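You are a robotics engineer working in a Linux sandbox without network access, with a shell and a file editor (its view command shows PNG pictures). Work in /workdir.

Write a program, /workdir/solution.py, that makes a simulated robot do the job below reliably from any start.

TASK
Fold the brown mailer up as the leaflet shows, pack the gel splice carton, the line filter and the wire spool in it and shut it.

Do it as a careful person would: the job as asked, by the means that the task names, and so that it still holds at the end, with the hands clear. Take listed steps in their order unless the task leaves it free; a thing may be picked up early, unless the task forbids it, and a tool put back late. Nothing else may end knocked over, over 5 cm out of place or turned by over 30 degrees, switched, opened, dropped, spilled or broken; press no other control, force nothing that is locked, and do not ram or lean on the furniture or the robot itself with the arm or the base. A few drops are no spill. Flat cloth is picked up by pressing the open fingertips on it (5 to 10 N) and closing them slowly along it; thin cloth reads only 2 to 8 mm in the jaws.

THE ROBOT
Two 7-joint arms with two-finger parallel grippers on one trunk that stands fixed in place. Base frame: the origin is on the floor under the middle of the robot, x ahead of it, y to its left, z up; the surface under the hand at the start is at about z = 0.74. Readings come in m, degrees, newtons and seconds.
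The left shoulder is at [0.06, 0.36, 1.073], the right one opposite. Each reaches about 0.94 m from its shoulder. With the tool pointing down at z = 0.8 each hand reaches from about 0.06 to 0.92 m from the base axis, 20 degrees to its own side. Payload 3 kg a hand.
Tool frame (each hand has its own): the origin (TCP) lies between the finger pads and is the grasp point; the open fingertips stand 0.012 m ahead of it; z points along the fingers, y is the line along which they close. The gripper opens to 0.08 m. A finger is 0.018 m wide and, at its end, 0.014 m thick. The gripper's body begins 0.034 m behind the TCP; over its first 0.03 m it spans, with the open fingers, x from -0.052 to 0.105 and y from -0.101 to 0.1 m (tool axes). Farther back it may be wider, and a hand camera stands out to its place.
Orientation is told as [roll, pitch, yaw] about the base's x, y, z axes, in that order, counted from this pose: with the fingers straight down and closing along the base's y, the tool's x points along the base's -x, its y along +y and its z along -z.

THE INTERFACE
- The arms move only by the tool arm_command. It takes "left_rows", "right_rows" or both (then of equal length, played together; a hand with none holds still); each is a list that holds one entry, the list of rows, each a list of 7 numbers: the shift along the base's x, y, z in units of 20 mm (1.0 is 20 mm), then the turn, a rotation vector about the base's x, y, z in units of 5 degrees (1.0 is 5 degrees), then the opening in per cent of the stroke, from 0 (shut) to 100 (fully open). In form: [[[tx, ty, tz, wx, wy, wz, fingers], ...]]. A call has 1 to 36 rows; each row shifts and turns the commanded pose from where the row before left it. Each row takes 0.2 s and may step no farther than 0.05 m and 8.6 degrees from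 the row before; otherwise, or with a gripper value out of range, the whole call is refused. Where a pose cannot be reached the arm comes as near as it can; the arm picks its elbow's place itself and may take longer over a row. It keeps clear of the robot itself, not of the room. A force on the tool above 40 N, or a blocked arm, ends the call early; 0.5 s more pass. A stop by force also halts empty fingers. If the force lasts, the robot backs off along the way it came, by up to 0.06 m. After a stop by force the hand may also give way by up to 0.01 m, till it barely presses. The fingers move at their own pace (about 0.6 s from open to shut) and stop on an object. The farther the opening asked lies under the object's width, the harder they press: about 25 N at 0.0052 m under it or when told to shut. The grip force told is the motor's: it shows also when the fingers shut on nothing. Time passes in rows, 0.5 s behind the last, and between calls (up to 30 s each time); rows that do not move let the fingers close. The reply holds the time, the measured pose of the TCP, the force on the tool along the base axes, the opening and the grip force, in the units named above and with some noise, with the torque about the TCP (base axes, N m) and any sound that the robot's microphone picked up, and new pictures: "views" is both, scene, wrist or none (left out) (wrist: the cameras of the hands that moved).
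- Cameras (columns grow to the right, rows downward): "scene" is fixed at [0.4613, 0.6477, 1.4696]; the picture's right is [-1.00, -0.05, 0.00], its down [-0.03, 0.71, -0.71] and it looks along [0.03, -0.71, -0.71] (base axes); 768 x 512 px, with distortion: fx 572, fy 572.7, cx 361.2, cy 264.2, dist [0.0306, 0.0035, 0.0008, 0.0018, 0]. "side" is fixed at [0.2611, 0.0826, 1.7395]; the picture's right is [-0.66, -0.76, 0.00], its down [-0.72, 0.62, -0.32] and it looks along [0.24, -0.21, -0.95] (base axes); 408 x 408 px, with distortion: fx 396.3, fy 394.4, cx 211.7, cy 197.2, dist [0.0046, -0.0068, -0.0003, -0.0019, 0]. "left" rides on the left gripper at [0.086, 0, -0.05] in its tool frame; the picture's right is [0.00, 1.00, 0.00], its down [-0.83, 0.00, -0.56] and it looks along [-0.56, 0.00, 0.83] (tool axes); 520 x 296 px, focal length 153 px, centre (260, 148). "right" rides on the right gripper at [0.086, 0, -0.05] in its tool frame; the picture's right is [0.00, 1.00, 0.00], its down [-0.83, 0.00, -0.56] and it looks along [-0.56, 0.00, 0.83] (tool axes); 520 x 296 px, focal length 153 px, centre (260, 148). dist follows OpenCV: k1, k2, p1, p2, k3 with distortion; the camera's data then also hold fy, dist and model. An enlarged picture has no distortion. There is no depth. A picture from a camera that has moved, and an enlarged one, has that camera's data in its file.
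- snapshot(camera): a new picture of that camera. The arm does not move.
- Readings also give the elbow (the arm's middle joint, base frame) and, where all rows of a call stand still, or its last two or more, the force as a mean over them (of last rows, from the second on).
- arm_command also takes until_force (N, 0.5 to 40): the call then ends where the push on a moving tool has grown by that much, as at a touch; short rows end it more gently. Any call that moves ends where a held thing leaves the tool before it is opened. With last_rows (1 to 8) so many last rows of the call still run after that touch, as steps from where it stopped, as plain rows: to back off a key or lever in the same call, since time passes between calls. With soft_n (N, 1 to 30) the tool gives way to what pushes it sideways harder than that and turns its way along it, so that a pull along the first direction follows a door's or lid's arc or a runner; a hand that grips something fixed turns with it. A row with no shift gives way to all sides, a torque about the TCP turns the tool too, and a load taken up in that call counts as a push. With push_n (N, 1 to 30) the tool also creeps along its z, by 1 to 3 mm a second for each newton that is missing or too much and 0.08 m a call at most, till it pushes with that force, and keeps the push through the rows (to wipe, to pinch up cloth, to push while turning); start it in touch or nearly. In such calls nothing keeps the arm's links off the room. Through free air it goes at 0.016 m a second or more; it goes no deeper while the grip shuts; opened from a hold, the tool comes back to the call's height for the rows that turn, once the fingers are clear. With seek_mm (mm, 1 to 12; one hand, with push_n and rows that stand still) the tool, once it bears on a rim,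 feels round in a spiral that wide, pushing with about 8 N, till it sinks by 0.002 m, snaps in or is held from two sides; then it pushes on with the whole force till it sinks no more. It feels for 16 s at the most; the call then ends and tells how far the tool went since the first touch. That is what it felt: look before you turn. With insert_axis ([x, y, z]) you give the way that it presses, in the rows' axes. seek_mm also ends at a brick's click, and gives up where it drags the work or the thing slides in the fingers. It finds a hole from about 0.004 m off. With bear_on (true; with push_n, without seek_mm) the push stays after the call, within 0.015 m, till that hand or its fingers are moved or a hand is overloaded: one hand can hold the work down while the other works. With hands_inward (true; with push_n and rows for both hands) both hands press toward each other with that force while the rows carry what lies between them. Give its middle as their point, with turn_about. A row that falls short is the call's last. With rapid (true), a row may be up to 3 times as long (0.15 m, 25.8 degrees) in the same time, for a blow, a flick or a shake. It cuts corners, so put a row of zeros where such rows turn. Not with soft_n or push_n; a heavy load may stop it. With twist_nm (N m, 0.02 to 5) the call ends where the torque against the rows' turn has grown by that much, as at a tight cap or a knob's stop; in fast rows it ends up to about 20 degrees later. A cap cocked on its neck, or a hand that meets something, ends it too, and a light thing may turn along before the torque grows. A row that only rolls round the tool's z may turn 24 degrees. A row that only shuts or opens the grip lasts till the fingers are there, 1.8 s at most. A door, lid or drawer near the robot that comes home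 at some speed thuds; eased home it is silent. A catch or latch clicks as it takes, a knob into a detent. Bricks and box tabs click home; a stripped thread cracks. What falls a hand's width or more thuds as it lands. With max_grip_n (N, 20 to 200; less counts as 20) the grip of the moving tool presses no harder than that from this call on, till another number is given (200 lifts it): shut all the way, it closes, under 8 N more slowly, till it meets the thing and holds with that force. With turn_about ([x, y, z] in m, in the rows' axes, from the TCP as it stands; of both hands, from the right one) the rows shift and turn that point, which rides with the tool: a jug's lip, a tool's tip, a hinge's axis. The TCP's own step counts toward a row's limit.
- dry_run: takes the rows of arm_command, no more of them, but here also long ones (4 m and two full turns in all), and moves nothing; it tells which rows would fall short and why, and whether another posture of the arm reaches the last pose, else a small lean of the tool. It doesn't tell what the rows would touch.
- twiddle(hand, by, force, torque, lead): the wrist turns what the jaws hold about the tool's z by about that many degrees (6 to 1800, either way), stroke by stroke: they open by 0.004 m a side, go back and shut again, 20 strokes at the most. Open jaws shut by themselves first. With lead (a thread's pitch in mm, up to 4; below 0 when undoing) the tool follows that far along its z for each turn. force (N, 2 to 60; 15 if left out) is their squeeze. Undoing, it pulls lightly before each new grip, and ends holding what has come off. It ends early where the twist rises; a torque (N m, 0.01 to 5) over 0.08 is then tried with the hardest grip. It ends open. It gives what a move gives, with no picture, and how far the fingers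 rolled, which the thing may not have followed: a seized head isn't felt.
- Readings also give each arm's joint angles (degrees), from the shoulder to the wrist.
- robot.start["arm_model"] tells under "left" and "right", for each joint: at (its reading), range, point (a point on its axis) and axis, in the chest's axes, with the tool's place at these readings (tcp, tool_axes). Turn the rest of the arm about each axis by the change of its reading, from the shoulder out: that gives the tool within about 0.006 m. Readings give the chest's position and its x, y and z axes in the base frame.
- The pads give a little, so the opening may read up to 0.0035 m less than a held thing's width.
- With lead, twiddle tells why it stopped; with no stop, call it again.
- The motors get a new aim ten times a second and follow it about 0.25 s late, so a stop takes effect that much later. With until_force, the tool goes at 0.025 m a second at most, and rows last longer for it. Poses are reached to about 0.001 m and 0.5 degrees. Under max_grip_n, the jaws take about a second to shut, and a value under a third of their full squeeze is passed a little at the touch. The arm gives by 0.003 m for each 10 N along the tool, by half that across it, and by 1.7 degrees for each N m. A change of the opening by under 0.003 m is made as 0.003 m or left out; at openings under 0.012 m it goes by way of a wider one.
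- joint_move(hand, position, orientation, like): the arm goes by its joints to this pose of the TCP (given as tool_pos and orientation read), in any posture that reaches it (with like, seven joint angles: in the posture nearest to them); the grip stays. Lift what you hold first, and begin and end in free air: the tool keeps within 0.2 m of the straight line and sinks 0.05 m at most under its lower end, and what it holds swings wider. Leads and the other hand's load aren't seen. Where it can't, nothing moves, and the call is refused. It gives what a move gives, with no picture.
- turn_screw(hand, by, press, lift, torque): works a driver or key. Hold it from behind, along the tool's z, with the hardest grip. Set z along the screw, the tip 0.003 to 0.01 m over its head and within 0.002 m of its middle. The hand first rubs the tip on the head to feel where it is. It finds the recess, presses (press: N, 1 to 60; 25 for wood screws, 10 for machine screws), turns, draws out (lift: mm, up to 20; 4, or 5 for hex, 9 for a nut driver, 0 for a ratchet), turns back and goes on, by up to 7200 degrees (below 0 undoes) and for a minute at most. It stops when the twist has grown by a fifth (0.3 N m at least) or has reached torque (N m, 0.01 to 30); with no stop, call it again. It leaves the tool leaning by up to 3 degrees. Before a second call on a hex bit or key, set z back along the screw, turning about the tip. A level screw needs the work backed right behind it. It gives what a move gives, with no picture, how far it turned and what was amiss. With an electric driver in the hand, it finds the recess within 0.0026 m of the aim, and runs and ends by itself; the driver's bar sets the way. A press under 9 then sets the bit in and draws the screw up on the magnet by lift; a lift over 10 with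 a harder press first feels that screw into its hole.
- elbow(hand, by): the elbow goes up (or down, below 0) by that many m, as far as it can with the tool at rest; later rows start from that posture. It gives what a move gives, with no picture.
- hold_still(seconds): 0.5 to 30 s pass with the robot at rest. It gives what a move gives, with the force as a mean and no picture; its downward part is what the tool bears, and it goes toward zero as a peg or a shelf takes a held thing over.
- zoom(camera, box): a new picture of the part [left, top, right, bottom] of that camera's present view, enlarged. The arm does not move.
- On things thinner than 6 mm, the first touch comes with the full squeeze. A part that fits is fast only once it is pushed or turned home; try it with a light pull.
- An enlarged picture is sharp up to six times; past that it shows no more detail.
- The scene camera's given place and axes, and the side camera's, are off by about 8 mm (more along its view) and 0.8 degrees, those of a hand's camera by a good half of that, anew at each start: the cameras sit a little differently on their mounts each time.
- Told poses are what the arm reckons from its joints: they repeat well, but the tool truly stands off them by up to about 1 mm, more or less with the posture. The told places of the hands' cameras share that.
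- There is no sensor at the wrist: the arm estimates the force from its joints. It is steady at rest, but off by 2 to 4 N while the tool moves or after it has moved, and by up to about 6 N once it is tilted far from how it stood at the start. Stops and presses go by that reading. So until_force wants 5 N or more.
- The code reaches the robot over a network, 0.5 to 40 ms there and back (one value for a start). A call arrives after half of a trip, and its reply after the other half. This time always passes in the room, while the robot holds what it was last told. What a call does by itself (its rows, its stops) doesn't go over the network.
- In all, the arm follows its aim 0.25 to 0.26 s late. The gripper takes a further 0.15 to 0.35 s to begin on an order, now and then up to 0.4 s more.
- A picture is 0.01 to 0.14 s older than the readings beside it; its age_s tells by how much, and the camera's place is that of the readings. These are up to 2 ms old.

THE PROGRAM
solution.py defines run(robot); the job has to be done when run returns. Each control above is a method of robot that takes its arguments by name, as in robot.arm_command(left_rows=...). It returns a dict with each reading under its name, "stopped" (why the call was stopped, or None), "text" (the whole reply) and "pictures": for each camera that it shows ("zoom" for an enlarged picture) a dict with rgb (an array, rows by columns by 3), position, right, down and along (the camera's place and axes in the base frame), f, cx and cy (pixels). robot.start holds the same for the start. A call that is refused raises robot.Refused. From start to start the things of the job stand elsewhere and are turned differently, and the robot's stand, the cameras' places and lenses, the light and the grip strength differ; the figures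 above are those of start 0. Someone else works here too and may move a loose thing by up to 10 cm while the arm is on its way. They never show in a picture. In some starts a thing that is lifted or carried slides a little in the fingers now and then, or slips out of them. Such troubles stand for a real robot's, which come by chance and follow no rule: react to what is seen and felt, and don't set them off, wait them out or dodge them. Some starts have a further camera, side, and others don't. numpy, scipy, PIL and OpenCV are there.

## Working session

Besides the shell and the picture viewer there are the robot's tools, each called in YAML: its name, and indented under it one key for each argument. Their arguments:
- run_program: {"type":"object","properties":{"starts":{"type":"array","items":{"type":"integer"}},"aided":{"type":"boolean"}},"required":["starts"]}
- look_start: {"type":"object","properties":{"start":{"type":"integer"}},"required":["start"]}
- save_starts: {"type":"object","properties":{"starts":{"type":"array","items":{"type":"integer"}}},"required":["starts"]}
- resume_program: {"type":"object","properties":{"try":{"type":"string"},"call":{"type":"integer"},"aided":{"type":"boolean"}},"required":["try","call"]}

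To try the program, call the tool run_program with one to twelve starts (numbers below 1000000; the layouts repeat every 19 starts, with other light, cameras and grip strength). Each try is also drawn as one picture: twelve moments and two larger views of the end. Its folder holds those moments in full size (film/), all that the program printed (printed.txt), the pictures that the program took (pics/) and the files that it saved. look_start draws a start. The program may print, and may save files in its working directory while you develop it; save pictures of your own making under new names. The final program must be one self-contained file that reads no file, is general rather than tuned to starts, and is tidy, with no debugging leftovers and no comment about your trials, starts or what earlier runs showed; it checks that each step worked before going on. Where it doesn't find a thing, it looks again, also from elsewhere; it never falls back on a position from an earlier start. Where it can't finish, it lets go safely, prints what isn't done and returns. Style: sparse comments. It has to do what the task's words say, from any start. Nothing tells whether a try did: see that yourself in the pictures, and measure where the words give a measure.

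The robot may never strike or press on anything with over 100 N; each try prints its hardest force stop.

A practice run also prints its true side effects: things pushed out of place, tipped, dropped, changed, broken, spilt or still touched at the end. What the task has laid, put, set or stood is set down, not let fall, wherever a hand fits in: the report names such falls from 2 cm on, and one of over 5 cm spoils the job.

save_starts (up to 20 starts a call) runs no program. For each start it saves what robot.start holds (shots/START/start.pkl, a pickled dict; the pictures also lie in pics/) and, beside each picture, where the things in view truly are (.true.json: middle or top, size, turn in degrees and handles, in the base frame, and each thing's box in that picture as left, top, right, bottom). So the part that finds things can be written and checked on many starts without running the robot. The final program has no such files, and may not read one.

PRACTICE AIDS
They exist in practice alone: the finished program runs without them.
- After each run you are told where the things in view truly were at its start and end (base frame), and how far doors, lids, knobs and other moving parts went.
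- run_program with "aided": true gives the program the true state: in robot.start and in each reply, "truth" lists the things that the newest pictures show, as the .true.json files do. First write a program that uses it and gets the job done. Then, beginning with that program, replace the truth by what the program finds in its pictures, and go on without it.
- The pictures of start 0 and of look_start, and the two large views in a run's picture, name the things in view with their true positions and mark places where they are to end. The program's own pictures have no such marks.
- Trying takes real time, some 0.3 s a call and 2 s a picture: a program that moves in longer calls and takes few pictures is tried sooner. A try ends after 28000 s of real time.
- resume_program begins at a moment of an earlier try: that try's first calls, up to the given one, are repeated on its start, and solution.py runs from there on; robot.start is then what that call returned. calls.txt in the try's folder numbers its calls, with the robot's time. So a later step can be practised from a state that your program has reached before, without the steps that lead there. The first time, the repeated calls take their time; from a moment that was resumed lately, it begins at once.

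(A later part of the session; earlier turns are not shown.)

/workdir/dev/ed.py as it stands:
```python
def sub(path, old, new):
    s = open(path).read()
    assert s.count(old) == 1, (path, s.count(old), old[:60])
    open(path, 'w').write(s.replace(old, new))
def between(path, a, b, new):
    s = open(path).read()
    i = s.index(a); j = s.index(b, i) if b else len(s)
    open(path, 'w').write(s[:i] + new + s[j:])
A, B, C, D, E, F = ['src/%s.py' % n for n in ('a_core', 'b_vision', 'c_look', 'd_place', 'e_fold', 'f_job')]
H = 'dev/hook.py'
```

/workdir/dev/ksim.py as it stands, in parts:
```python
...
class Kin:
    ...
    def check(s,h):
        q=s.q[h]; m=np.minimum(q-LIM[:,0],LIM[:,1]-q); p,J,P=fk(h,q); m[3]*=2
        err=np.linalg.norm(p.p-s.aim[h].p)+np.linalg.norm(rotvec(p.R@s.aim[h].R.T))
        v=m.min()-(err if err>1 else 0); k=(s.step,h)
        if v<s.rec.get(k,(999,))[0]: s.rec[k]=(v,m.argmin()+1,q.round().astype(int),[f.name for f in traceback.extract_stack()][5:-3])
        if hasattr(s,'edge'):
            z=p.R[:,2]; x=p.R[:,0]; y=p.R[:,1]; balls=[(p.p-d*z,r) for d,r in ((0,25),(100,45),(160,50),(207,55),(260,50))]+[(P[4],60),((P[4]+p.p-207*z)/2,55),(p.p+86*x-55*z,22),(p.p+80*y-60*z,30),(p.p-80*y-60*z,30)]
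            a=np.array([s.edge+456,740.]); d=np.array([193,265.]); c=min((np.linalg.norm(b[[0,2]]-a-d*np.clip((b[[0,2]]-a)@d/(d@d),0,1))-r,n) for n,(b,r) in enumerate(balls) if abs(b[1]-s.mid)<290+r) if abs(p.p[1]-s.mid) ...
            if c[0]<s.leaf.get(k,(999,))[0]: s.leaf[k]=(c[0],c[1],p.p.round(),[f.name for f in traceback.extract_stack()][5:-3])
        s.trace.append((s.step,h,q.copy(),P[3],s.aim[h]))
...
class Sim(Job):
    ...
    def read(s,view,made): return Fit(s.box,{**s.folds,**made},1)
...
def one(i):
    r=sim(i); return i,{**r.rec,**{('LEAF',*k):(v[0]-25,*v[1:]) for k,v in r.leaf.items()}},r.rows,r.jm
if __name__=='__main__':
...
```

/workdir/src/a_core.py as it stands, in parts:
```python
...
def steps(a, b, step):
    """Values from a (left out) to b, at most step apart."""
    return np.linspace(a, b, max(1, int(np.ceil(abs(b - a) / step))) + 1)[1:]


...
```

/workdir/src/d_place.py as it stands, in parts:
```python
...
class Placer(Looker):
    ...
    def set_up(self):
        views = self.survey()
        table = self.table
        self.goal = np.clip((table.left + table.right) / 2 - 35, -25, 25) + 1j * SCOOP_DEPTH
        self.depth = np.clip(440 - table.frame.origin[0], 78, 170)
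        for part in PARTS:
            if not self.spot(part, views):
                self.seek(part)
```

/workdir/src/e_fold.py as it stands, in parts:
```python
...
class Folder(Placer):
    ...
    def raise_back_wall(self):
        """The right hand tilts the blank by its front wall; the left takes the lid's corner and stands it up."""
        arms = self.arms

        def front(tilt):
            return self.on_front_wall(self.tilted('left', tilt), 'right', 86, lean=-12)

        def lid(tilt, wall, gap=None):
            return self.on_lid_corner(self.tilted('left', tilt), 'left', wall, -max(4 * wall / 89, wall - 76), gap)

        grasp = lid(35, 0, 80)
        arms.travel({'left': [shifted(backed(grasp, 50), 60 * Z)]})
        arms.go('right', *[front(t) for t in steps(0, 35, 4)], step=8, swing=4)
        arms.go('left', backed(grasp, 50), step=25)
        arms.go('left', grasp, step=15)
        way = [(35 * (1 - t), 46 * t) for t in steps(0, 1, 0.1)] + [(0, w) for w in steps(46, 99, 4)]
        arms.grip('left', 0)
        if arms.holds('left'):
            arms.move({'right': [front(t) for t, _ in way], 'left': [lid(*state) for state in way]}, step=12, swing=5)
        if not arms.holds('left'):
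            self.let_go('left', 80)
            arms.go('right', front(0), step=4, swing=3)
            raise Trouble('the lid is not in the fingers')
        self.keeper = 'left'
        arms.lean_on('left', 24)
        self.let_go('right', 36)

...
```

View /workdir/out/leaf.png

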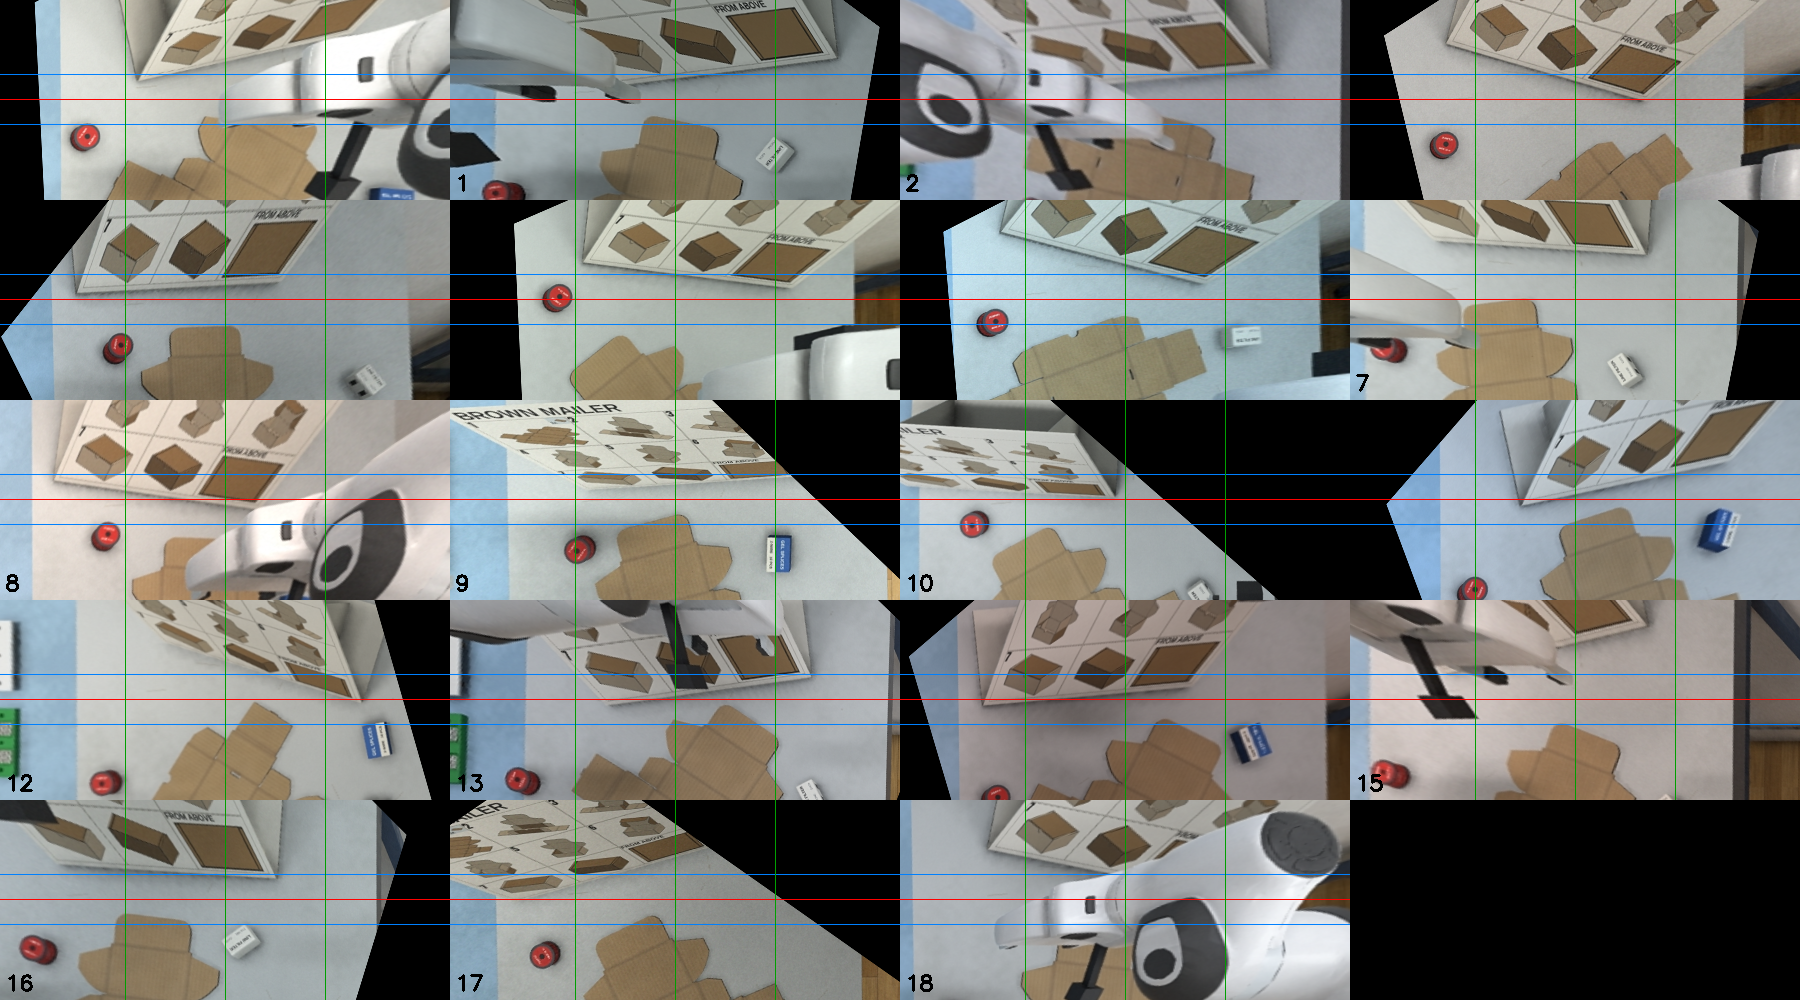

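```bash
cd /workdir; sed -i 's/s.edge+456/s.edge+436/; s/(v\[0\]-25,/(v[0],/' dev/ksim.py; python3 - <<'E'
exec(open('dev/ed.py').read())
sub(D,"np.clip(440 - table.frame.origin[0], 78, 170)","np.clip(440 - table.frame.origin[0], 78, 150)")
sub(E,"grasp = lid(35, 0, 80)","grasp = lid(40, 0, 80)")
sub(E,"steps(0, 35, 4)]","steps(0, 40, 4)]")
sub(E,"(35 * (1 - t), 46 * t)","(40 * (1 - t), 46 * t)")
E
python3 dev/ksim.py 30 $(seq 0 18) 2>&1 | cut -c1-260
```

```text
('find the mailer and the parts', 'left') 15:j4=15 1:j4=16 18:j4=17 9:j4=17 14:j4=18 16:j4=20 [  3 -35  -6 166  -5  49 -43] sim/set_up/survey/travel
('find the mailer and the parts', 'right') 11:j4=13 14:j4=15 9:j4=16 1:j4=17 13:j4=20 15:j4=21 [  2 -38   6 167   5  50 -27] set_up/survey/look/travel
('raise the front wall', 'right') 18:j4=10 14:j4=11 17:j4=11 8:j4=11 6:j4=12 11:j4=13 [ -4  -8  23 169   9  20 -67] front/place_blank/take/travel
('raise the front wall', 'left') 18:j4=9 17:j4=10 10:j4=10 16:j4=13 15:j4=13 6:j4=14 [ -3 -11  16 169   8  23   5] place_blank/push/push/travel
('fold in the right ears', 'left') 11:j4=12 13:j4=13 14:j4=13 16:j4=13 9:j4=13 1:j4=13 [ 15 -35   3 168  15  43 -54] ears/let_go/withdraw/travel
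('fold in the right ears', 'right') 11:j4=11 13:j4=13 1:j4=13 14:j4=14 9:j4=14 16:j4=17 [ 76   5 -35 169 -25   5 -25] sim/ears/fold_front_ear/go
('fold in the left ears', 'right') 16:j4=12 9:j4=13 14:j4=13 13:j4=13 11:j4=13 1:j4=13 [ 14 -35   4 168  17  43 -55] ears/let_go/withdraw/travel
('fold in the left ears', 'left') 16:j4=11 13:j4=13 1:j4=14 9:j4=14 14:j4=14 10:j4=16 [ 67  -1 -26 169 -26  12 -25] sim/ears/fold_front_ear/go
('raise the back wall', 'left') 16:j4=15 9:j4=16 14:j4=16 1:j4=16 13:j4=17 11:j4=18 [  4 -35   0 166   0  48 -41] use/retire/over/travel
('raise the back wall', 'right') 16:j6=4 9:j6=7 14:j6=7 11:j6=7 1:j6=7 13:j6=7 [ 25  21   1 160 -54 -29  -9] sim/back/raise_back_wall/go
('lock the right side', 'right') 11:j4=15 9:j4=15 14:j4=15 13:j4=16 1:j4=16 16:j4=16 [ 15 -18   1 167  29  32 -30] sim/side/roll_side/travel
('lock the right side', 'left') 16:j4=15 1:j4=16 9:j4=16 14:j4=16 13:j4=17 11:j4=18 [  4 -35   1 166   1  48 -41] roll_side/let_go/withdraw/retire
('lock the left side', 'right') 11:j4=16 13:j4=16 1:j4=17 9:j4=17 14:j4=17 16:j4=18 [  0 -35   5 166   4  49 -43] roll_side/let_go/withdraw/travel
('lock the left side', 'left') 16:j4=14 1:j4=15 9:j4=15 14:j4=15 13:j4=15 11:j4=17 [ 15 -18   1 167  29  32 -30] sim/side/roll_side/travel
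('pack the gel splice carton', 'left') 16:j4=15 9:j4=16 14:j4=16 1:j4=16 13:j4=17 11:j4=18 [  4 -35   1 166   1  48 -41] use/retire/over/travel
('pack the gel splice carton', 'right') 11:j4=11 1:j4=11 13:j4=11 14:j4=12 9:j4=12 16:j4=13 [-17   1  32 169  -2  14  16] sim/pack/put_in/travel
('pack the line filter', 'right') 11:j4=11 1:j4=11 13:j4=11 14:j4=12 9:j4=12 16:j4=12 [-24   1  38 169  -2  14  17] sim/pack/put_in/travel
('pack the wire spool', 'right') 11:j4=16 13:j4=16 1:j4=16 14:j4=16 9:j4=16 16:j4=18 [  4 -35   1 166   1  48 -41] use/retire/over/travel
('pack the wire spool', 'left') 16:j4=11 1:j4=11 9:j4=12 14:j4=12 11:j4=12 13:j4=12 [ 35   1 -19 169   1  14  14] sim/pack/put_in/travel
('fold in the right wing', 'left') 16:j4=15 1:j4=16 9:j4=16 14:j4=16 13:j4=17 11:j4=18 [  5 -35  -1 166  -1  48 -40] fold_wings_and_tuck/let_go/withdraw/travel
('fold in the right wing', 'right') 11:j4=15 9:j4=16 13:j4=16 1:j4=16 14:j4=16 16:j4=17 [  2 -34   1 166   9  48 -52] wing/fold_wings_and_tuck/withdraw/travel
('fold in the left wing', 'right') 9:j4=14 1:j4=15 13:j4=15 14:j4=15 11:j4=15 16:j4=15 [ 11 -34  -6 167  24  46 -33] fold_wings_and_tuck/let_go/withdraw/travel
('fold in the left wing', 'left') 16:j4=15 11:j4=16 1:j4=16 9:j4=16 14:j4=16 13:j4=16 [  4 -35   0 166   8  48 -51] wing/fold_wings_and_tuck/withdraw/travel
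('shut the lid', 'left') 16:j4=16 1:j4=17 9:j4=17 14:j4=17 13:j4=17 11:j4=18 [  1 -35   4 166   3  49 -43] use/retire/over/travel
('shut the lid', 'right') 9:j4=12 13:j4=13 1:j4=13 11:j4=13 14:j4=13 16:j4=13 [ 23 -26  -8 168  20  36 -61] shut/shut_lid/steady/travel
('LEAF', 'raise the front wall', 'right') 3:j0=1 16:j0=5 7:j0=5 11:j0=11 6:j9=12 10:j0=13 [701. -12. 753.] place_blank/push/push/go
('LEAF', 'raise the front wall', 'left') 9:j0=5 18:j0=10 15:j0=11 10:j0=11 3:j0=17 12:j0=19 [646.  16. 753.] place_blank/push/push/go
('LEAF', 'raise the back wall', 'left') 16:j4=27 1:j4=27 9:j4=27 14:j4=27 13:j4=27 11:j4=27 [620.  90. 871.] sim/back/raise_back_wall/go
('LEAF', 'pack the line filter', 'right') 16:j0=5 7:j0=5 10:j0=13 15:j0=13 6:j0=21 [ 648. -174.  761.] sim/pack/take/go
('LEAF', 'pack the wire spool', 'left') 5:j8=-29 10:j8=-20 6:j8=5 8:j8=13 3:j0=16 [789. 245. 760.] sim/pack/take/go
rows [2008, 1970, 2561, 2353, 2015, 2100, 2438, 2173, 1978, 1976, 2124, 1995, 2253, 1949, 2079, 2100, 2083, 2094, 1968] joint moves [13, 10, 17, 14, 13, 12, 15, 15, 13, 11, 11, 13, 15, 11, 11, 12, 13, 11, 9]
```

```bash
cd /workdir; sed -i 's/lean=-12/lean=-15/g' src/e_fold.py src/f_job.py; python3 dev/ksim.py 9 $(seq 0 18) 2>&1 | cut -c1-200; dev/mk 0 11
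```

```text
('raise the back wall', 'right') 16:j6=8 [ 26  20   1 159 -56 -25  -6] sim/back/raise_back_wall/go
('LEAF', 'raise the front wall', 'right') 3:j0=1 16:j0=5 7:j0=5 [701. -12. 753.] place_blank/push/push/go
('LEAF', 'raise the front wall', 'left') 9:j0=5 [646.  16. 753.] place_blank/push/push/go
('LEAF', 'pack the line filter', 'right') 16:j0=5 7:j0=5 [ 648. -174.  761.] sim/pack/take/go
('LEAF', 'pack the wire spool', 'left') 5:j8=-29 10:j8=-20 6:j8=5 [789. 245. 760.] sim/pack/take/go
rows [2008, 1970, 2561, 2353, 2015, 2100, 2438, 2173, 1978, 1976, 2124, 1995, 2253, 1949, 2079, 2100, 2083, 2094, 1968] joint moves [13, 10, 17, 14, 13, 12, 15, 15, 13, 11, 11, 12, 15, 11, 11, 12, 13,
undefined exp run
```

run_program:
  starts: [1,3,5,6,7,8,9,10,13,14,17,18]
  aided: true

```text
start 1: the program ran to its end; ended at 702 s after 380 calls; force stops 0; side effects: none; picture: runs/068_start1/film.png
truly, at the start (base frame, m): brown mailer middle [0.363, 0.025, 0.741], turned -101.0 degrees; gel splice carton middle [0.444, -0.267, 0.748], turned 155.0 degrees; brown mailer inside top [0.367, 0.024, 0.743], turned -101.0 degrees; line filter middle [0.573, -0.212, 0.749], turned 142.0 degrees; wire spool middle [0.49, 0.294, 0.748], turned -80.0 degrees; brown mailer left lid wing middle [0.547, 0.093, 0.741], turned to 0.0 degrees (shut 90.0, open 0.0); brown mailer left back ear middle [0.466, 0.115, 0.741], turned to 0.0 degrees (shut 90.0, open 0.0); brown mailer right lid wing middle [0.509, -0.107, 0.741], turned to 0.0 degrees (shut 90.0, open 0.0); brown mailer left inner wall middle [0.4, 0.216, 0.741], turned to -0.0 degrees (shut 90.0, open 0.0); brown mailer left wall top middle [0.393, 0.181, 0.741], turned to -0.0 degrees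 (shut 90.0, open 0.0); brown mailer left outer wall middle [0.386, 0.145, 0.741], turned to -0.0 degrees (shut 90.0, open 0.0); brown mailer lid middle [0.529, -0.007, 0.741], turned to -0.0 degrees (shut 90.0, open 0.0); brown mailer right back ear middle [0.425, -0.097, 0.741], turned to 0.0 degrees (shut 90.0, open 0.0); brown mailer back wall middle [0.447, 0.009, 0.741], turned to -0.0 degrees (shut 90.0, open 0.0); brown mailer tuck flap middle [0.607, -0.022, 0.741], turned to -0.0 degrees (shut 90.0, open 0.0); brown mailer right inner wall middle [0.326, -0.166, 0.741], turned to -0.0 degrees (shut 90.0, open 0.0)
truly, at the end (base frame, m): brown mailer middle [0.377, 0.001, 0.741], turned -87.0 degrees; gel splice carton middle [0.379, -0.021, 0.751], turned -177.0 degrees; brown mailer inside top [0.381, 0.001, 0.743], turned -87.0 degrees; line filter middle [0.374, 0.028, 0.752], turned -178.0 degrees; wire spool middle [0.372, -0.02, 0.768], turned -48.0 degrees; brown mailer left wall top middle [0.372, 0.086, 0.808], turned to 92.9 degrees (shut 90.0, open 0.0); brown mailer lid middle [0.377, 0.001, 0.806], turned to 91.5 degrees (shut 90.0, open 0.0); brown mailer left lid wing middle [0.375, 0.075, 0.782], turned to 96.7 degrees (shut 90.0, open 0.0); brown mailer left inner wall middle [0.372, 0.082, 0.776], turned to 86.5 degrees (shut 90.0, open 0.0); brown mailer left outer wall middle [0.372, 0.089, 0.775], turned to 89.6 degrees (shut 90.0, open 0.0); brown mailer left back ear middle [0.4, 0.087, 0.773], turned to 89.5 degrees (shut 90.0, open 0.0); brown mailer left front ear middle [0.343, 0.084, 0.774], turned to 89.4 degrees (shut 90.0, open 0.0); brown mailer back wall middle [0.428, 0.004, 0.775], turned to 91.1 degrees (shut 90.0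, open 0.0); brown mailer right wall top middle [0.382, -0.084, 0.808], turned to 91.2 degrees (shut 90.0, open 0.0); brown mailer tuck flap middle [0.328, -0.002, 0.774], turned to 88.1 degrees (shut 90.0, open 0.0); brown mailer front wall middle [0.325, -0.002, 0.775], turned to 89.3 degrees (shut 90.0, open 0.0)
truly, parts that move: brown mailer left lid wing turns from 90 (shut) to 0 (open) degrees: 0 at the start, -1.8 to 161.9 on the way, 96.7 at the end; brown mailer left back ear turns from 90 (shut) to 0 (open) degrees: 0 at the start, 0 to 154.3 on the way, 89.5 at the end; brown mailer right lid wing turns from 90 (shut) to 0 (open) degrees: 0 at the start, 0 to 158.7 on the way, 93.1 at the end; brown mailer left inner wall turns from 90 (shut) to 0 (open) degrees: -0 at the start, -0 to 108.9 on the way, 86.5 at the end; brown mailer left wall top turns from 90 (shut) to 0 (open) degrees: -0 at the start, -0 to 99.3 on the way, 92.9 at the end; brown mailer left outer wall turns from 90 (shut) to 0 (open) degrees: -0 at the start, -0 to 90.4 on the way, 89.6 at the end; brown mailer lid turns from 90 (shut) to 0 (open) degrees: -0 at the start, -13.4 to 91.5 on the way, 91.5 at the end; brown mailer right back ear turns from 90 (shut) to 0 (open) degrees: 0 at the start, 0 to 154.8 on the way, 89.5 at the end
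DONE

start 3: the program ran to its end; ended at 807 s after 430 calls; force stops 0; side effects: none; picture: runs/068_start3/film.png
truly, at the start (base frame, m): brown mailer middle [0.496, -0.047, 0.741], turned 129.0 degrees; gel splice carton middle [0.542, -0.302, 0.748], turned -42.0 degrees; brown mailer inside top [0.493, -0.05, 0.743], turned 129.0 degrees; line filter middle [0.393, -0.323, 0.749], turned 117.0 degrees; wire spool middle [0.645, 0.257, 0.748], turned -103.0 degrees; brown mailer right front ear middle [0.493, 0.089, 0.741], turned to -0.0 degrees (shut 90.0, open 0.0); brown mailer left lid wing middle [0.429, -0.232, 0.741], turned to 0.0 degrees (shut 90.0, open 0.0); brown mailer right outer wall middle [0.419, 0.048, 0.741], turned to -0.0 degrees (shut 90.0, open 0.0); brown mailer right wall top middle [0.396, 0.076, 0.741], turned to -0.0 degrees (shut 90.0, open 0.0); brown mailer right inner wall middle [0.373, 0.104, 0.741], turned to -0.0 degrees (shut 90.0, open 0.0); brown mailer front wall middle [0.562, 0.006, 0.741], turned to 0.0 degrees (shut 90.0, open 0.0); brown mailer left back ear middle [0.499, -0.183, 0.741], turned to 0.0 degrees (shut 90.0, open 0.0); brown mailer right back ear middle [0.363, -0.016, 0.741], turned to 0.0 degrees (shut 90.0, open 0.0); brown mailer tuck flap middle [0.303, -0.204, 0.741], turned to -0.0 degrees (shut 90.0, open 0.0); brown mailer lid middle [0.365, -0.153, 0.741], turned to -0.0 degrees (shut 90.0, open 0.0); brown mailer back wall middle [0.43, -0.101, 0.741], turned to -0.0 degrees (shut 90.0, open 0.0)
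truly, at the end (base frame, m): brown mailer middle [0.447, 0.026, 0.741], turned -87.0 degrees; gel splice carton middle [0.444, 0.002, 0.751], turned 4.0 degrees; brown mailer inside top [0.451, 0.026, 0.743], turned -87.0 degrees; line filter middle [0.448, 0.052, 0.752], turned 4.0 degrees; wire spool middle [0.441, 0.004, 0.768], turned -40.0 degrees; brown mailer left wall top middle [0.442, 0.111, 0.808], turned to 91.7 degrees (shut 90.0, open 0.0); brown mailer lid middle [0.448, 0.026, 0.806], turned to 91.5 degrees (shut 90.0, open 0.0); brown mailer left lid wing middle [0.445, 0.1, 0.782], turned to 96.6 degrees (shut 90.0, open 0.0); brown mailer left inner wall middle [0.442, 0.107, 0.776], turned to 87.7 degrees (shut 90.0, open 0.0); brown mailer left outer wall middle [0.442, 0.114, 0.775], turned to 89.6 degrees (shut 90.0, open 0.0); brown mailer left back ear middle [0.47, 0.113, 0.773], turned to 89.5 degrees (shut 90.0, open 0.0); brown mailer left front ear middle [0.413, 0.109, 0.774], turned to 89.4 degrees (shut 90.0, open 0.0); brown mailer back wall middle [0.498, 0.029, 0.775], turned to 91.0 degrees (shut 90.0, open 0.0); brown mailer right wall top middle [0.452, -0.059, 0.809], turned to 90.4 degrees (shut 90.0, open 0.0); brown mailer tuck flap middle [0.398, 0.023, 0.774], turned to 88.1 degrees (shut 90.0, open 0.0); brown mailer front wall middle [0.395, 0.023, 0.775], turned to 89.4 degrees (shut 90.0, open 0.0)
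truly, parts that move: brown mailer right front ear turns from 90 (shut) to 0 (open) degrees: -0 at the start, -17.4 to 162.5 on the way, 89.9 at the end; brown mailer left lid wing turns from 90 (shut) to 0 (open) degrees: 0 at the start, -1.3 to 163 on the way, 96.6 at the end; brown mailer right outer wall turns from 90 (shut) to 0 (open) degrees: -0 at the start, -0 to 90.4 on the way, 89.6 at the end; brown mailer right wall top turns from 90 (shut) to 0 (open) degrees: -0 at the start, -0 to 98.7 on the way, 90.4 at the end; brown mailer right inner wall turns from 90 (shut) to 0 (open) degrees: -0 at the start, -0 to 118.4 on the way, 89 at the end; brown mailer front wall turns from 90 (shut) to 0 (open) degrees: 0 at the start, 0 to 142.8 on the way, 89.4 at the end; brown mailer left back ear turns from 90 (shut) to 0 (open) degrees: 0 at the start, 0 to 153.6 on the way, 89.5 at the end; brown mailer right back ear turns from 90 (shut) to 0 (open) degrees: 0 at the start, 0 to 155.4 on the way, 89.5 at the end
DONE

start 5: the program ran to its end; ended at 929 s after 505 calls; force stops 0; side effects: none; picture: runs/068_start5/film.png
truly, at the start (base frame, m): brown mailer middle [0.467, -0.009, 0.741], turned -51.0 degrees; gel splice carton middle [0.449, -0.29, 0.748], turned -176.0 degrees; brown mailer inside top [0.47, -0.007, 0.743], turned -51.0 degrees; line filter middle [0.585, -0.267, 0.749], turned -26.0 degrees; wire spool middle [0.791, 0.243, 0.748], turned 53.0 degrees; brown mailer right front ear middle [0.469, -0.146, 0.741], turned to -0.0 degrees (shut 90.0, open 0.0); brown mailer right inner wall middle [0.589, -0.161, 0.741], turned to -0.0 degrees (shut 90.0, open 0.0); brown mailer right wall top middle [0.566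, -0.133, 0.741], turned to -0.0 degrees (shut 90.0, open 0.0); brown mailer right outer wall middle [0.543, -0.104, 0.741], turned to -0.0 degrees (shut 90.0, open 0.0); brown mailer left lid wing middle [0.533, 0.175, 0.741], turned to 0.0 degrees (shut 90.0, open 0.0); brown mailer front wall middle [0.401, -0.063, 0.741], turned to 0.0 degrees (shut 90.0, open 0.0); brown mailer tuck flap middle [0.659, 0.147, 0.741], turned to -0.0 degrees (shut 90.0, open 0.0); brown mailer lid middle [0.598, 0.097, 0.741], turned to -0.0 degrees (shut 90.0, open 0.0); brown mailer left back ear middle [0.464, 0.127, 0.741], turned to 0.0 degrees (shut 90.0, open 0.0); brown mailer right back ear middle [0.599, -0.041, 0.741], turned to 0.0 degrees (shut 90.0, open 0.0); brown mailer back wall middle [0.533, 0.044, 0.741], turned to -0.0 degrees (shut 90.0, open 0.0)
truly, at the end (base frame, m): brown mailer middle [0.449, 0.033, 0.741], turned -92.0 degrees; gel splice carton middle [0.448, 0.013, 0.751], turned 177.0 degrees; brown mailer inside top [0.453, 0.033, 0.743], turned -92.0 degrees; line filter middle [0.453, 0.06, 0.752], turned -3.0 degrees; wire spool middle [0.442, 0.01, 0.768], turned 110.0 degrees; brown mailer left wall top middle [0.452, 0.118, 0.809], turned to 90.4 degrees (shut 90.0, open 0.0); brown mailer left lid wing middle [0.448, 0.107, 0.818], turned to 97.5 degrees (shut 90.0, open 0.0); brown mailer right wall top middle [0.446, -0.052, 0.808], turned to 90.9 degrees (shut 90.0, open 0.0); brown mailer right lid wing middle [0.443, -0.042, 0.818], turned to 93.8 degrees (shut 90.0, open 0.0); brown mailer left outer wall middle [0.452, 0.122, 0.775], turned to 89.6 degrees (shut 90.0, open 0.0); brown mailer left front ear middle [0.424, 0.119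, 0.773], turned to 89.5 degrees (shut 90.0, open 0.0); brown mailer right outer wall middle [0.446, -0.055, 0.775], turned to 89.6 degrees (shut 90.0, open 0.0); brown mailer left inner wall middle [0.452, 0.114, 0.776], turned to 89.0 degrees (shut 90.0, open 0.0); brown mailer right front ear middle [0.418, -0.051, 0.773], turned to 90.0 degrees (shut 90.0, open 0.0); brown mailer left back ear middle [0.481, 0.117, 0.773], turned to 89.5 degrees (shut 90.0, open 0.0); brown mailer right inner wall middle [0.446, -0.048, 0.776], turned to 88.5 degrees (shut 90.0, open 0.0)
truly, parts that move: brown mailer right front ear turns from 90 (shut) to 0 (open) degrees: -0 at the start, -12.3 to 162.7 on the way, 90 at the end; brown mailer right inner wall turns from 90 (shut) to 0 (open) degrees: -0 at the start, -0 to 99.7 on the way, 88.5 at the end; brown mailer right wall top turns from 90 (shut) to 0 (open) degrees: -0 at the start, -0 to 97.8 on the way, 90.9 at the end; brown mailer right outer wall turns from 90 (shut) to 0 (open) degrees: -0 at the start, -0 to 90.4 on the way, 89.6 at the end; brown mailer left lid wing turns from 90 (shut) to 0 (open) degrees: 0 at the start, -0.6 to 163.8 on the way, 97.5 at the end; brown mailer front wall turns from 90 (shut) to 0 (open) degrees: 0 at the start, -0.1 to 140.9 on the way, 90.7 at the end; brown mailer tuck flap turns from 90 (shut) to 0 (open) degrees: -0 at the start, -0.7 to 106.1 on the way, 49 at the end; brown mailer lid turns from 90 (shut) to 0 (open) degrees: -0 at the start, -13.6 to 86.3 on the way, 53.3 at the end
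raise the back wall: the lid is not in the fingers
shut the lid: the lid fold does not hold
shut the lid: the lid fold does not hold
shut the lid: the lid fold does not hold
shut the lid: the lid fold does not hold
TROUBLE 505 Trouble('failed: shut the lid') []

start 6: the program ran to its end; ended at 609 s after 319 calls; force stops 1, the hardest at 40 N; side effects: none; picture: runs/068_start6/film.png
truly, at the start (base frame, m): brown mailer middle [0.552, 0.057, 0.741], turned 109.0 degrees; gel splice carton middle [0.379, -0.243, 0.748], turned -127.0 degrees; brown mailer inside top [0.549, 0.056, 0.743], turned 109.0 degrees; line filter middle [0.649, -0.231, 0.749], turned 94.0 degrees; wire spool middle [0.682, 0.26, 0.748], turned -74.0 degrees; brown mailer right wall top middle [0.501, 0.207, 0.741], turned to -0.0 degrees (shut 90.0, open 0.0); brown mailer right inner wall middle [0.489, 0.241, 0.741], turned to -0.0 degrees (shut 90.0, open 0.0); brown mailer right outer wall middle [0.513, 0.172, 0.741], turned to -0.0 degrees (shut 90.0, open 0.0); brown mailer right back ear middle [0.438, 0.132, 0.741], turned to 0.0 degrees (shut 90.0, open 0.0); brown mailer right front ear middle [0.597, 0.186, 0.741], turned to -0.0 degrees (shut 90.0, open 0.0); brown mailer right lid wing middle [0.361, 0.099, 0.741], turned to 0.0 degrees (shut 90.0, open 0.0); brown mailer back wall middle [0.472, 0.029, 0.741], turned to -0.0 degrees (shut 90.0, open 0.0); brown mailer front wall middle [0.632, 0.084, 0.741], turned to 0.0 degrees (shut 90.0, open 0.0); brown mailer left inner wall middle [0.615, -0.127, 0.741], turned to -0.0 degrees (shut 90.0, open 0.0); brown mailer left back ear middle [0.508, -0.072, 0.741], turned to 0.0 degrees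 (shut 90.0, open 0.0); brown mailer lid middle [0.393, 0.002, 0.741], turned to -0.0 degrees (shut 90.0, open 0.0)
truly, at the end (base frame, m): brown mailer middle [0.366, -0.009, 0.741], turned -87.0 degrees; gel splice carton middle [0.529, -0.368, 0.748], turned -180.0 degrees; brown mailer inside top [0.37, -0.009, 0.743], turned -87.0 degrees; line filter middle [0.708, -0.299, 0.749], turned 0.0 degrees; wire spool middle [0.682, 0.26, 0.748], turned -74.0 degrees; brown mailer right wall top middle [0.372, -0.139, 0.797], turned to 41.1 degrees (shut 90.0, open 0.0); brown mailer left lid wing middle [0.481, 0.098, 0.834], turned to -0.7 degrees (shut 90.0, open 0.0); brown mailer right lid wing middle [0.487, -0.105, 0.836], turned to 7.2 degrees (shut 90.0, open 0.0); brown mailer left inner wall middle [0.357, 0.186, 0.743], turned to 0.9 degrees (shut 90.0, open 0.0); brown mailer right inner wall middle [0.37, -0.108, 0.811], turned to 69.2 degrees (shut 90.0, open 0.0); brown mailer left wall top middle [0.359, 0.15, 0.742], turned to 0.8 degrees (shut 90.0, open 0.0); brown mailer right outer wall middle [0.371, -0.118, 0.768], turned to 51.5 degrees (shut 90.0, open 0.0); brown mailer right back ear middle [0.426, -0.092, 0.78], turned to 89.2 degrees (shut 90.0, open 0.0); brown mailer left back ear middle [0.419, 0.078, 0.78], turned to 90.9 degrees (shut 90.0, open 0.0); brown mailer right front ear middle [0.334, -0.097, 0.777], turned to 86.5 degrees (shut 90.0, open 0.0); brown mailer left outer wall middle [0.361, 0.113, 0.742], turned to 0.3 degrees (shut 90.0, open 0.0)
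truly, parts that move: brown mailer right wall top turns from 90 (shut) to 0 (open) degrees: -0 at the start, -0 to 79.7 on the way, 41.1 at the end; brown mailer right inner wall turns from 90 (shut) to 0 (open) degrees: -0 at the start, -0 to 119.8 on the way, 69.2 at the end; brown mailer right outer wall turns from 90 (shut) to 0 (open) degrees: -0 at the start, -0 to 90.4 on the way, 51.5 at the end; brown mailer right back ear turns from 90 (shut) to 0 (open) degrees: 0 at the start, 0 to 154.9 on the way, 89.2 at the end; brown mailer right front ear turns from 90 (shut) to 0 (open) degrees: -0 at the start, -0 to 159 on the way, 86.5 at the end; brown mailer right lid wing turns from 90 (shut) to 0 (open) degrees: 0 at the start, 0 to 11.7 on the way, 7.2 at the end; brown mailer back wall turns from 90 (shut) to 0 (open) degrees: -0 at the start, -0.4 to 89.6 on the way, 47.1 at the end; brown mailer front wall turns from 90 (shut) to 0 (open) degrees: 0 at the start, 0 to 133 on the way, 80.5 at the end
raise the front wall: a hand ran into something
lock the right side: the right tab does not click
lock the right side: the mailer does not look as it should
lock the right side: the mailer does not look as it should
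lock the right side: the mailer does not look as it should
TROUBLE 319 Trouble('failed: lock the right side') []

start 7: the program ran to its end; ended at 765 s after 422 calls; force stops 0; side effects: none; picture: runs/068_start7/film.png
truly, at the start (base frame, m): brown mailer middle [0.491, 0.126, 0.741], turned -83.0 degrees; gel splice carton middle [0.481, -0.224, 0.748], turned 7.0 degrees; brown mailer inside top [0.495, 0.127, 0.743], turned -83.0 degrees; line filter middle [0.631, -0.098, 0.749], turned 33.0 degrees; wire spool middle [0.671, 0.369, 0.748], turned -129.0 degrees; brown mailer left inner wall middle [0.467, 0.319, 0.741], turned to -0.0 degrees (shut 90.0, open 0.0); brown mailer left wall top middle [0.471, 0.284, 0.741], turned to -0.0 degrees (shut 90.0, open 0.0); brown mailer left back ear middle [0.56, 0.243, 0.741], turned to 0.0 degrees (shut 90.0, open 0.0); brown mailer left lid wing middle [0.645, 0.248, 0.741], turned to 0.0 degrees (shut 90.0, open 0.0); brown mailer left outer wall middle [0.476, 0.247, 0.741], turned to -0.0 degrees (shut 90.0, open 0.0); brown mailer right inner wall middle [0.515, -0.067, 0.741], turned to -0.0 degrees (shut 90.0, open 0.0); brown mailer right wall top middle [0.51, -0.032, 0.741], turned to -0.0 degrees (shut 90.0, open 0.0); brown mailer left front ear middle [0.395, 0.223, 0.741], turned to -0.0 degrees (shut 90.0, open 0.0); splice tray middle [0.685, 0.575, 0.745], turned -1.0 degrees; brown mailer back wall middle [0.575, 0.137, 0.741], turned to -0.0 degrees (shut 90.0, open 0.0); brown mailer right outer wall middle [0.506, 0.005, 0.741], turned to -0.0 degrees (shut 90.0, open 0.0)
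truly, at the end (base frame, m): brown mailer middle [0.432, 0.024, 0.741], turned -88.0 degrees; gel splice carton middle [0.431, 0.001, 0.751], turned 3.0 degrees; brown mailer inside top [0.436, 0.025, 0.743], turned -88.0 degrees; line filter middle [0.43, 0.051, 0.752], turned 1.0 degrees; wire spool middle [0.426, 0.002, 0.768], turned -97.0 degrees; brown mailer left wall top middle [0.429, 0.11, 0.808], turned to 93.4 degrees (shut 90.0, open 0.0); brown mailer lid middle [0.432, 0.024, 0.806], turned to 91.5 degrees (shut 90.0, open 0.0); brown mailer left lid wing middle [0.431, 0.099, 0.782], turned to 96.4 degrees (shut 90.0, open 0.0); brown mailer left outer wall middle [0.429, 0.113, 0.775], turned to 89.6 degrees (shut 90.0, open 0.0); brown mailer left inner wall middle [0.429, 0.106, 0.775], turned to 86.0 degrees (shut 90.0, open 0.0); brown mailer left back ear middle [0.457, 0.111, 0.773], turned to 89.5 degrees (shut 90.0, open 0.0); brown mailer left front ear middle [0.4, 0.108, 0.774], turned to 89.5 degrees (shut 90.0, open 0.0); brown mailer back wall middle [0.483, 0.026, 0.775], turned to 91.0 degrees (shut 90.0, open 0.0); brown mailer tuck flap middle [0.383, 0.023, 0.774], turned to 88.1 degrees (shut 90.0, open 0.0); brown mailer right wall top middle [0.435, -0.061, 0.808], turned to 93.0 degrees (shut 90.0, open 0.0); brown mailer front wall middle [0.38, 0.023, 0.775], turned to 89.3 degrees (shut 90.0, open 0.0)
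truly, parts that move: brown mailer left inner wall turns from 90 (shut) to 0 (open) degrees: -0 at the start, -0 to 107.2 on the way, 86 at the end; brown mailer left wall top turns from 90 (shut) to 0 (open) degrees: -0 at the start, -0 to 99.1 on the way, 93.4 at the end; brown mailer left back ear turns from 90 (shut) to 0 (open) degrees: 0 at the start, 0 to 154.6 on the way, 89.5 at the end; brown mailer left lid wing turns from 90 (shut) to 0 (open) degrees: 0 at the start, -0.7 to 162.7 on the way, 96.4 at the end; brown mailer left outer wall turns from 90 (shut) to 0 (open) degrees: -0 at the start, -0 to 90.5 on the way, 89.6 at the end; brown mailer right inner wall turns from 90 (shut) to 0 (open) degrees: -0 at the start, -0 to 100.2 on the way, 86.4 at the end; brown mailer right wall top turns from 90 (shut) to 0 (open) degrees: -0 at the start, -0 to 98.7 on the way, 93 at the end; brown mailer left front ear turns from 90 (shut) to 0 (open) degrees: -0 at the start, -13 to 159 on the way, 89.5 at the end
DONE

start 8: the program ran to its end; ended at 679 s after 375 calls; force stops 0; side effects: none; picture: runs/068_start8/film.png
truly, at the start (base frame, m): brown mailer middle [0.446, 0.049, 0.741], turned -92.0 degrees; gel splice carton middle [0.581, -0.149, 0.748], turned -104.0 degrees; brown mailer inside top [0.45, 0.049, 0.743], turned -92.0 degrees; line filter middle [0.361, -0.244, 0.749], turned 73.0 degrees; wire spool middle [0.724, 0.237, 0.748], turned -102.0 degrees; brown mailer left inner wall middle [0.453, 0.244, 0.741], turned to -0.0 degrees (shut 90.0, open 0.0); brown mailer left wall top middle [0.451, 0.208, 0.741], turned to -0.0 degrees (shut 90.0, open 0.0); brown mailer left outer wall middle [0.45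, 0.171, 0.741], turned to -0.0 degrees (shut 90.0, open 0.0); brown mailer left back ear middle [0.533, 0.154, 0.741], turned to 0.0 degrees (shut 90.0, open 0.0); brown mailer left front ear middle [0.366, 0.159, 0.741], turned to -0.0 degrees (shut 90.0, open 0.0); brown mailer right inner wall middle [0.44, -0.146, 0.741], turned to -0.0 degrees (shut 90.0, open 0.0); brown mailer left lid wing middle [0.617, 0.145, 0.741], turned to 0.0 degrees (shut 90.0, open 0.0); brown mailer right wall top middle [0.441, -0.11, 0.741], turned to -0.0 degrees (shut 90.0, open 0.0); brown mailer back wall middle [0.531, 0.046, 0.741], turned to -0.0 degrees (shut 90.0, open 0.0); brown mailer front wall middle [0.362, 0.052, 0.741], turned to 0.0 degrees (shut 90.0, open 0.0); brown mailer right back ear middle [0.526, -0.061, 0.741], turned to 0.0 degrees (shut 90.0, open 0.0)
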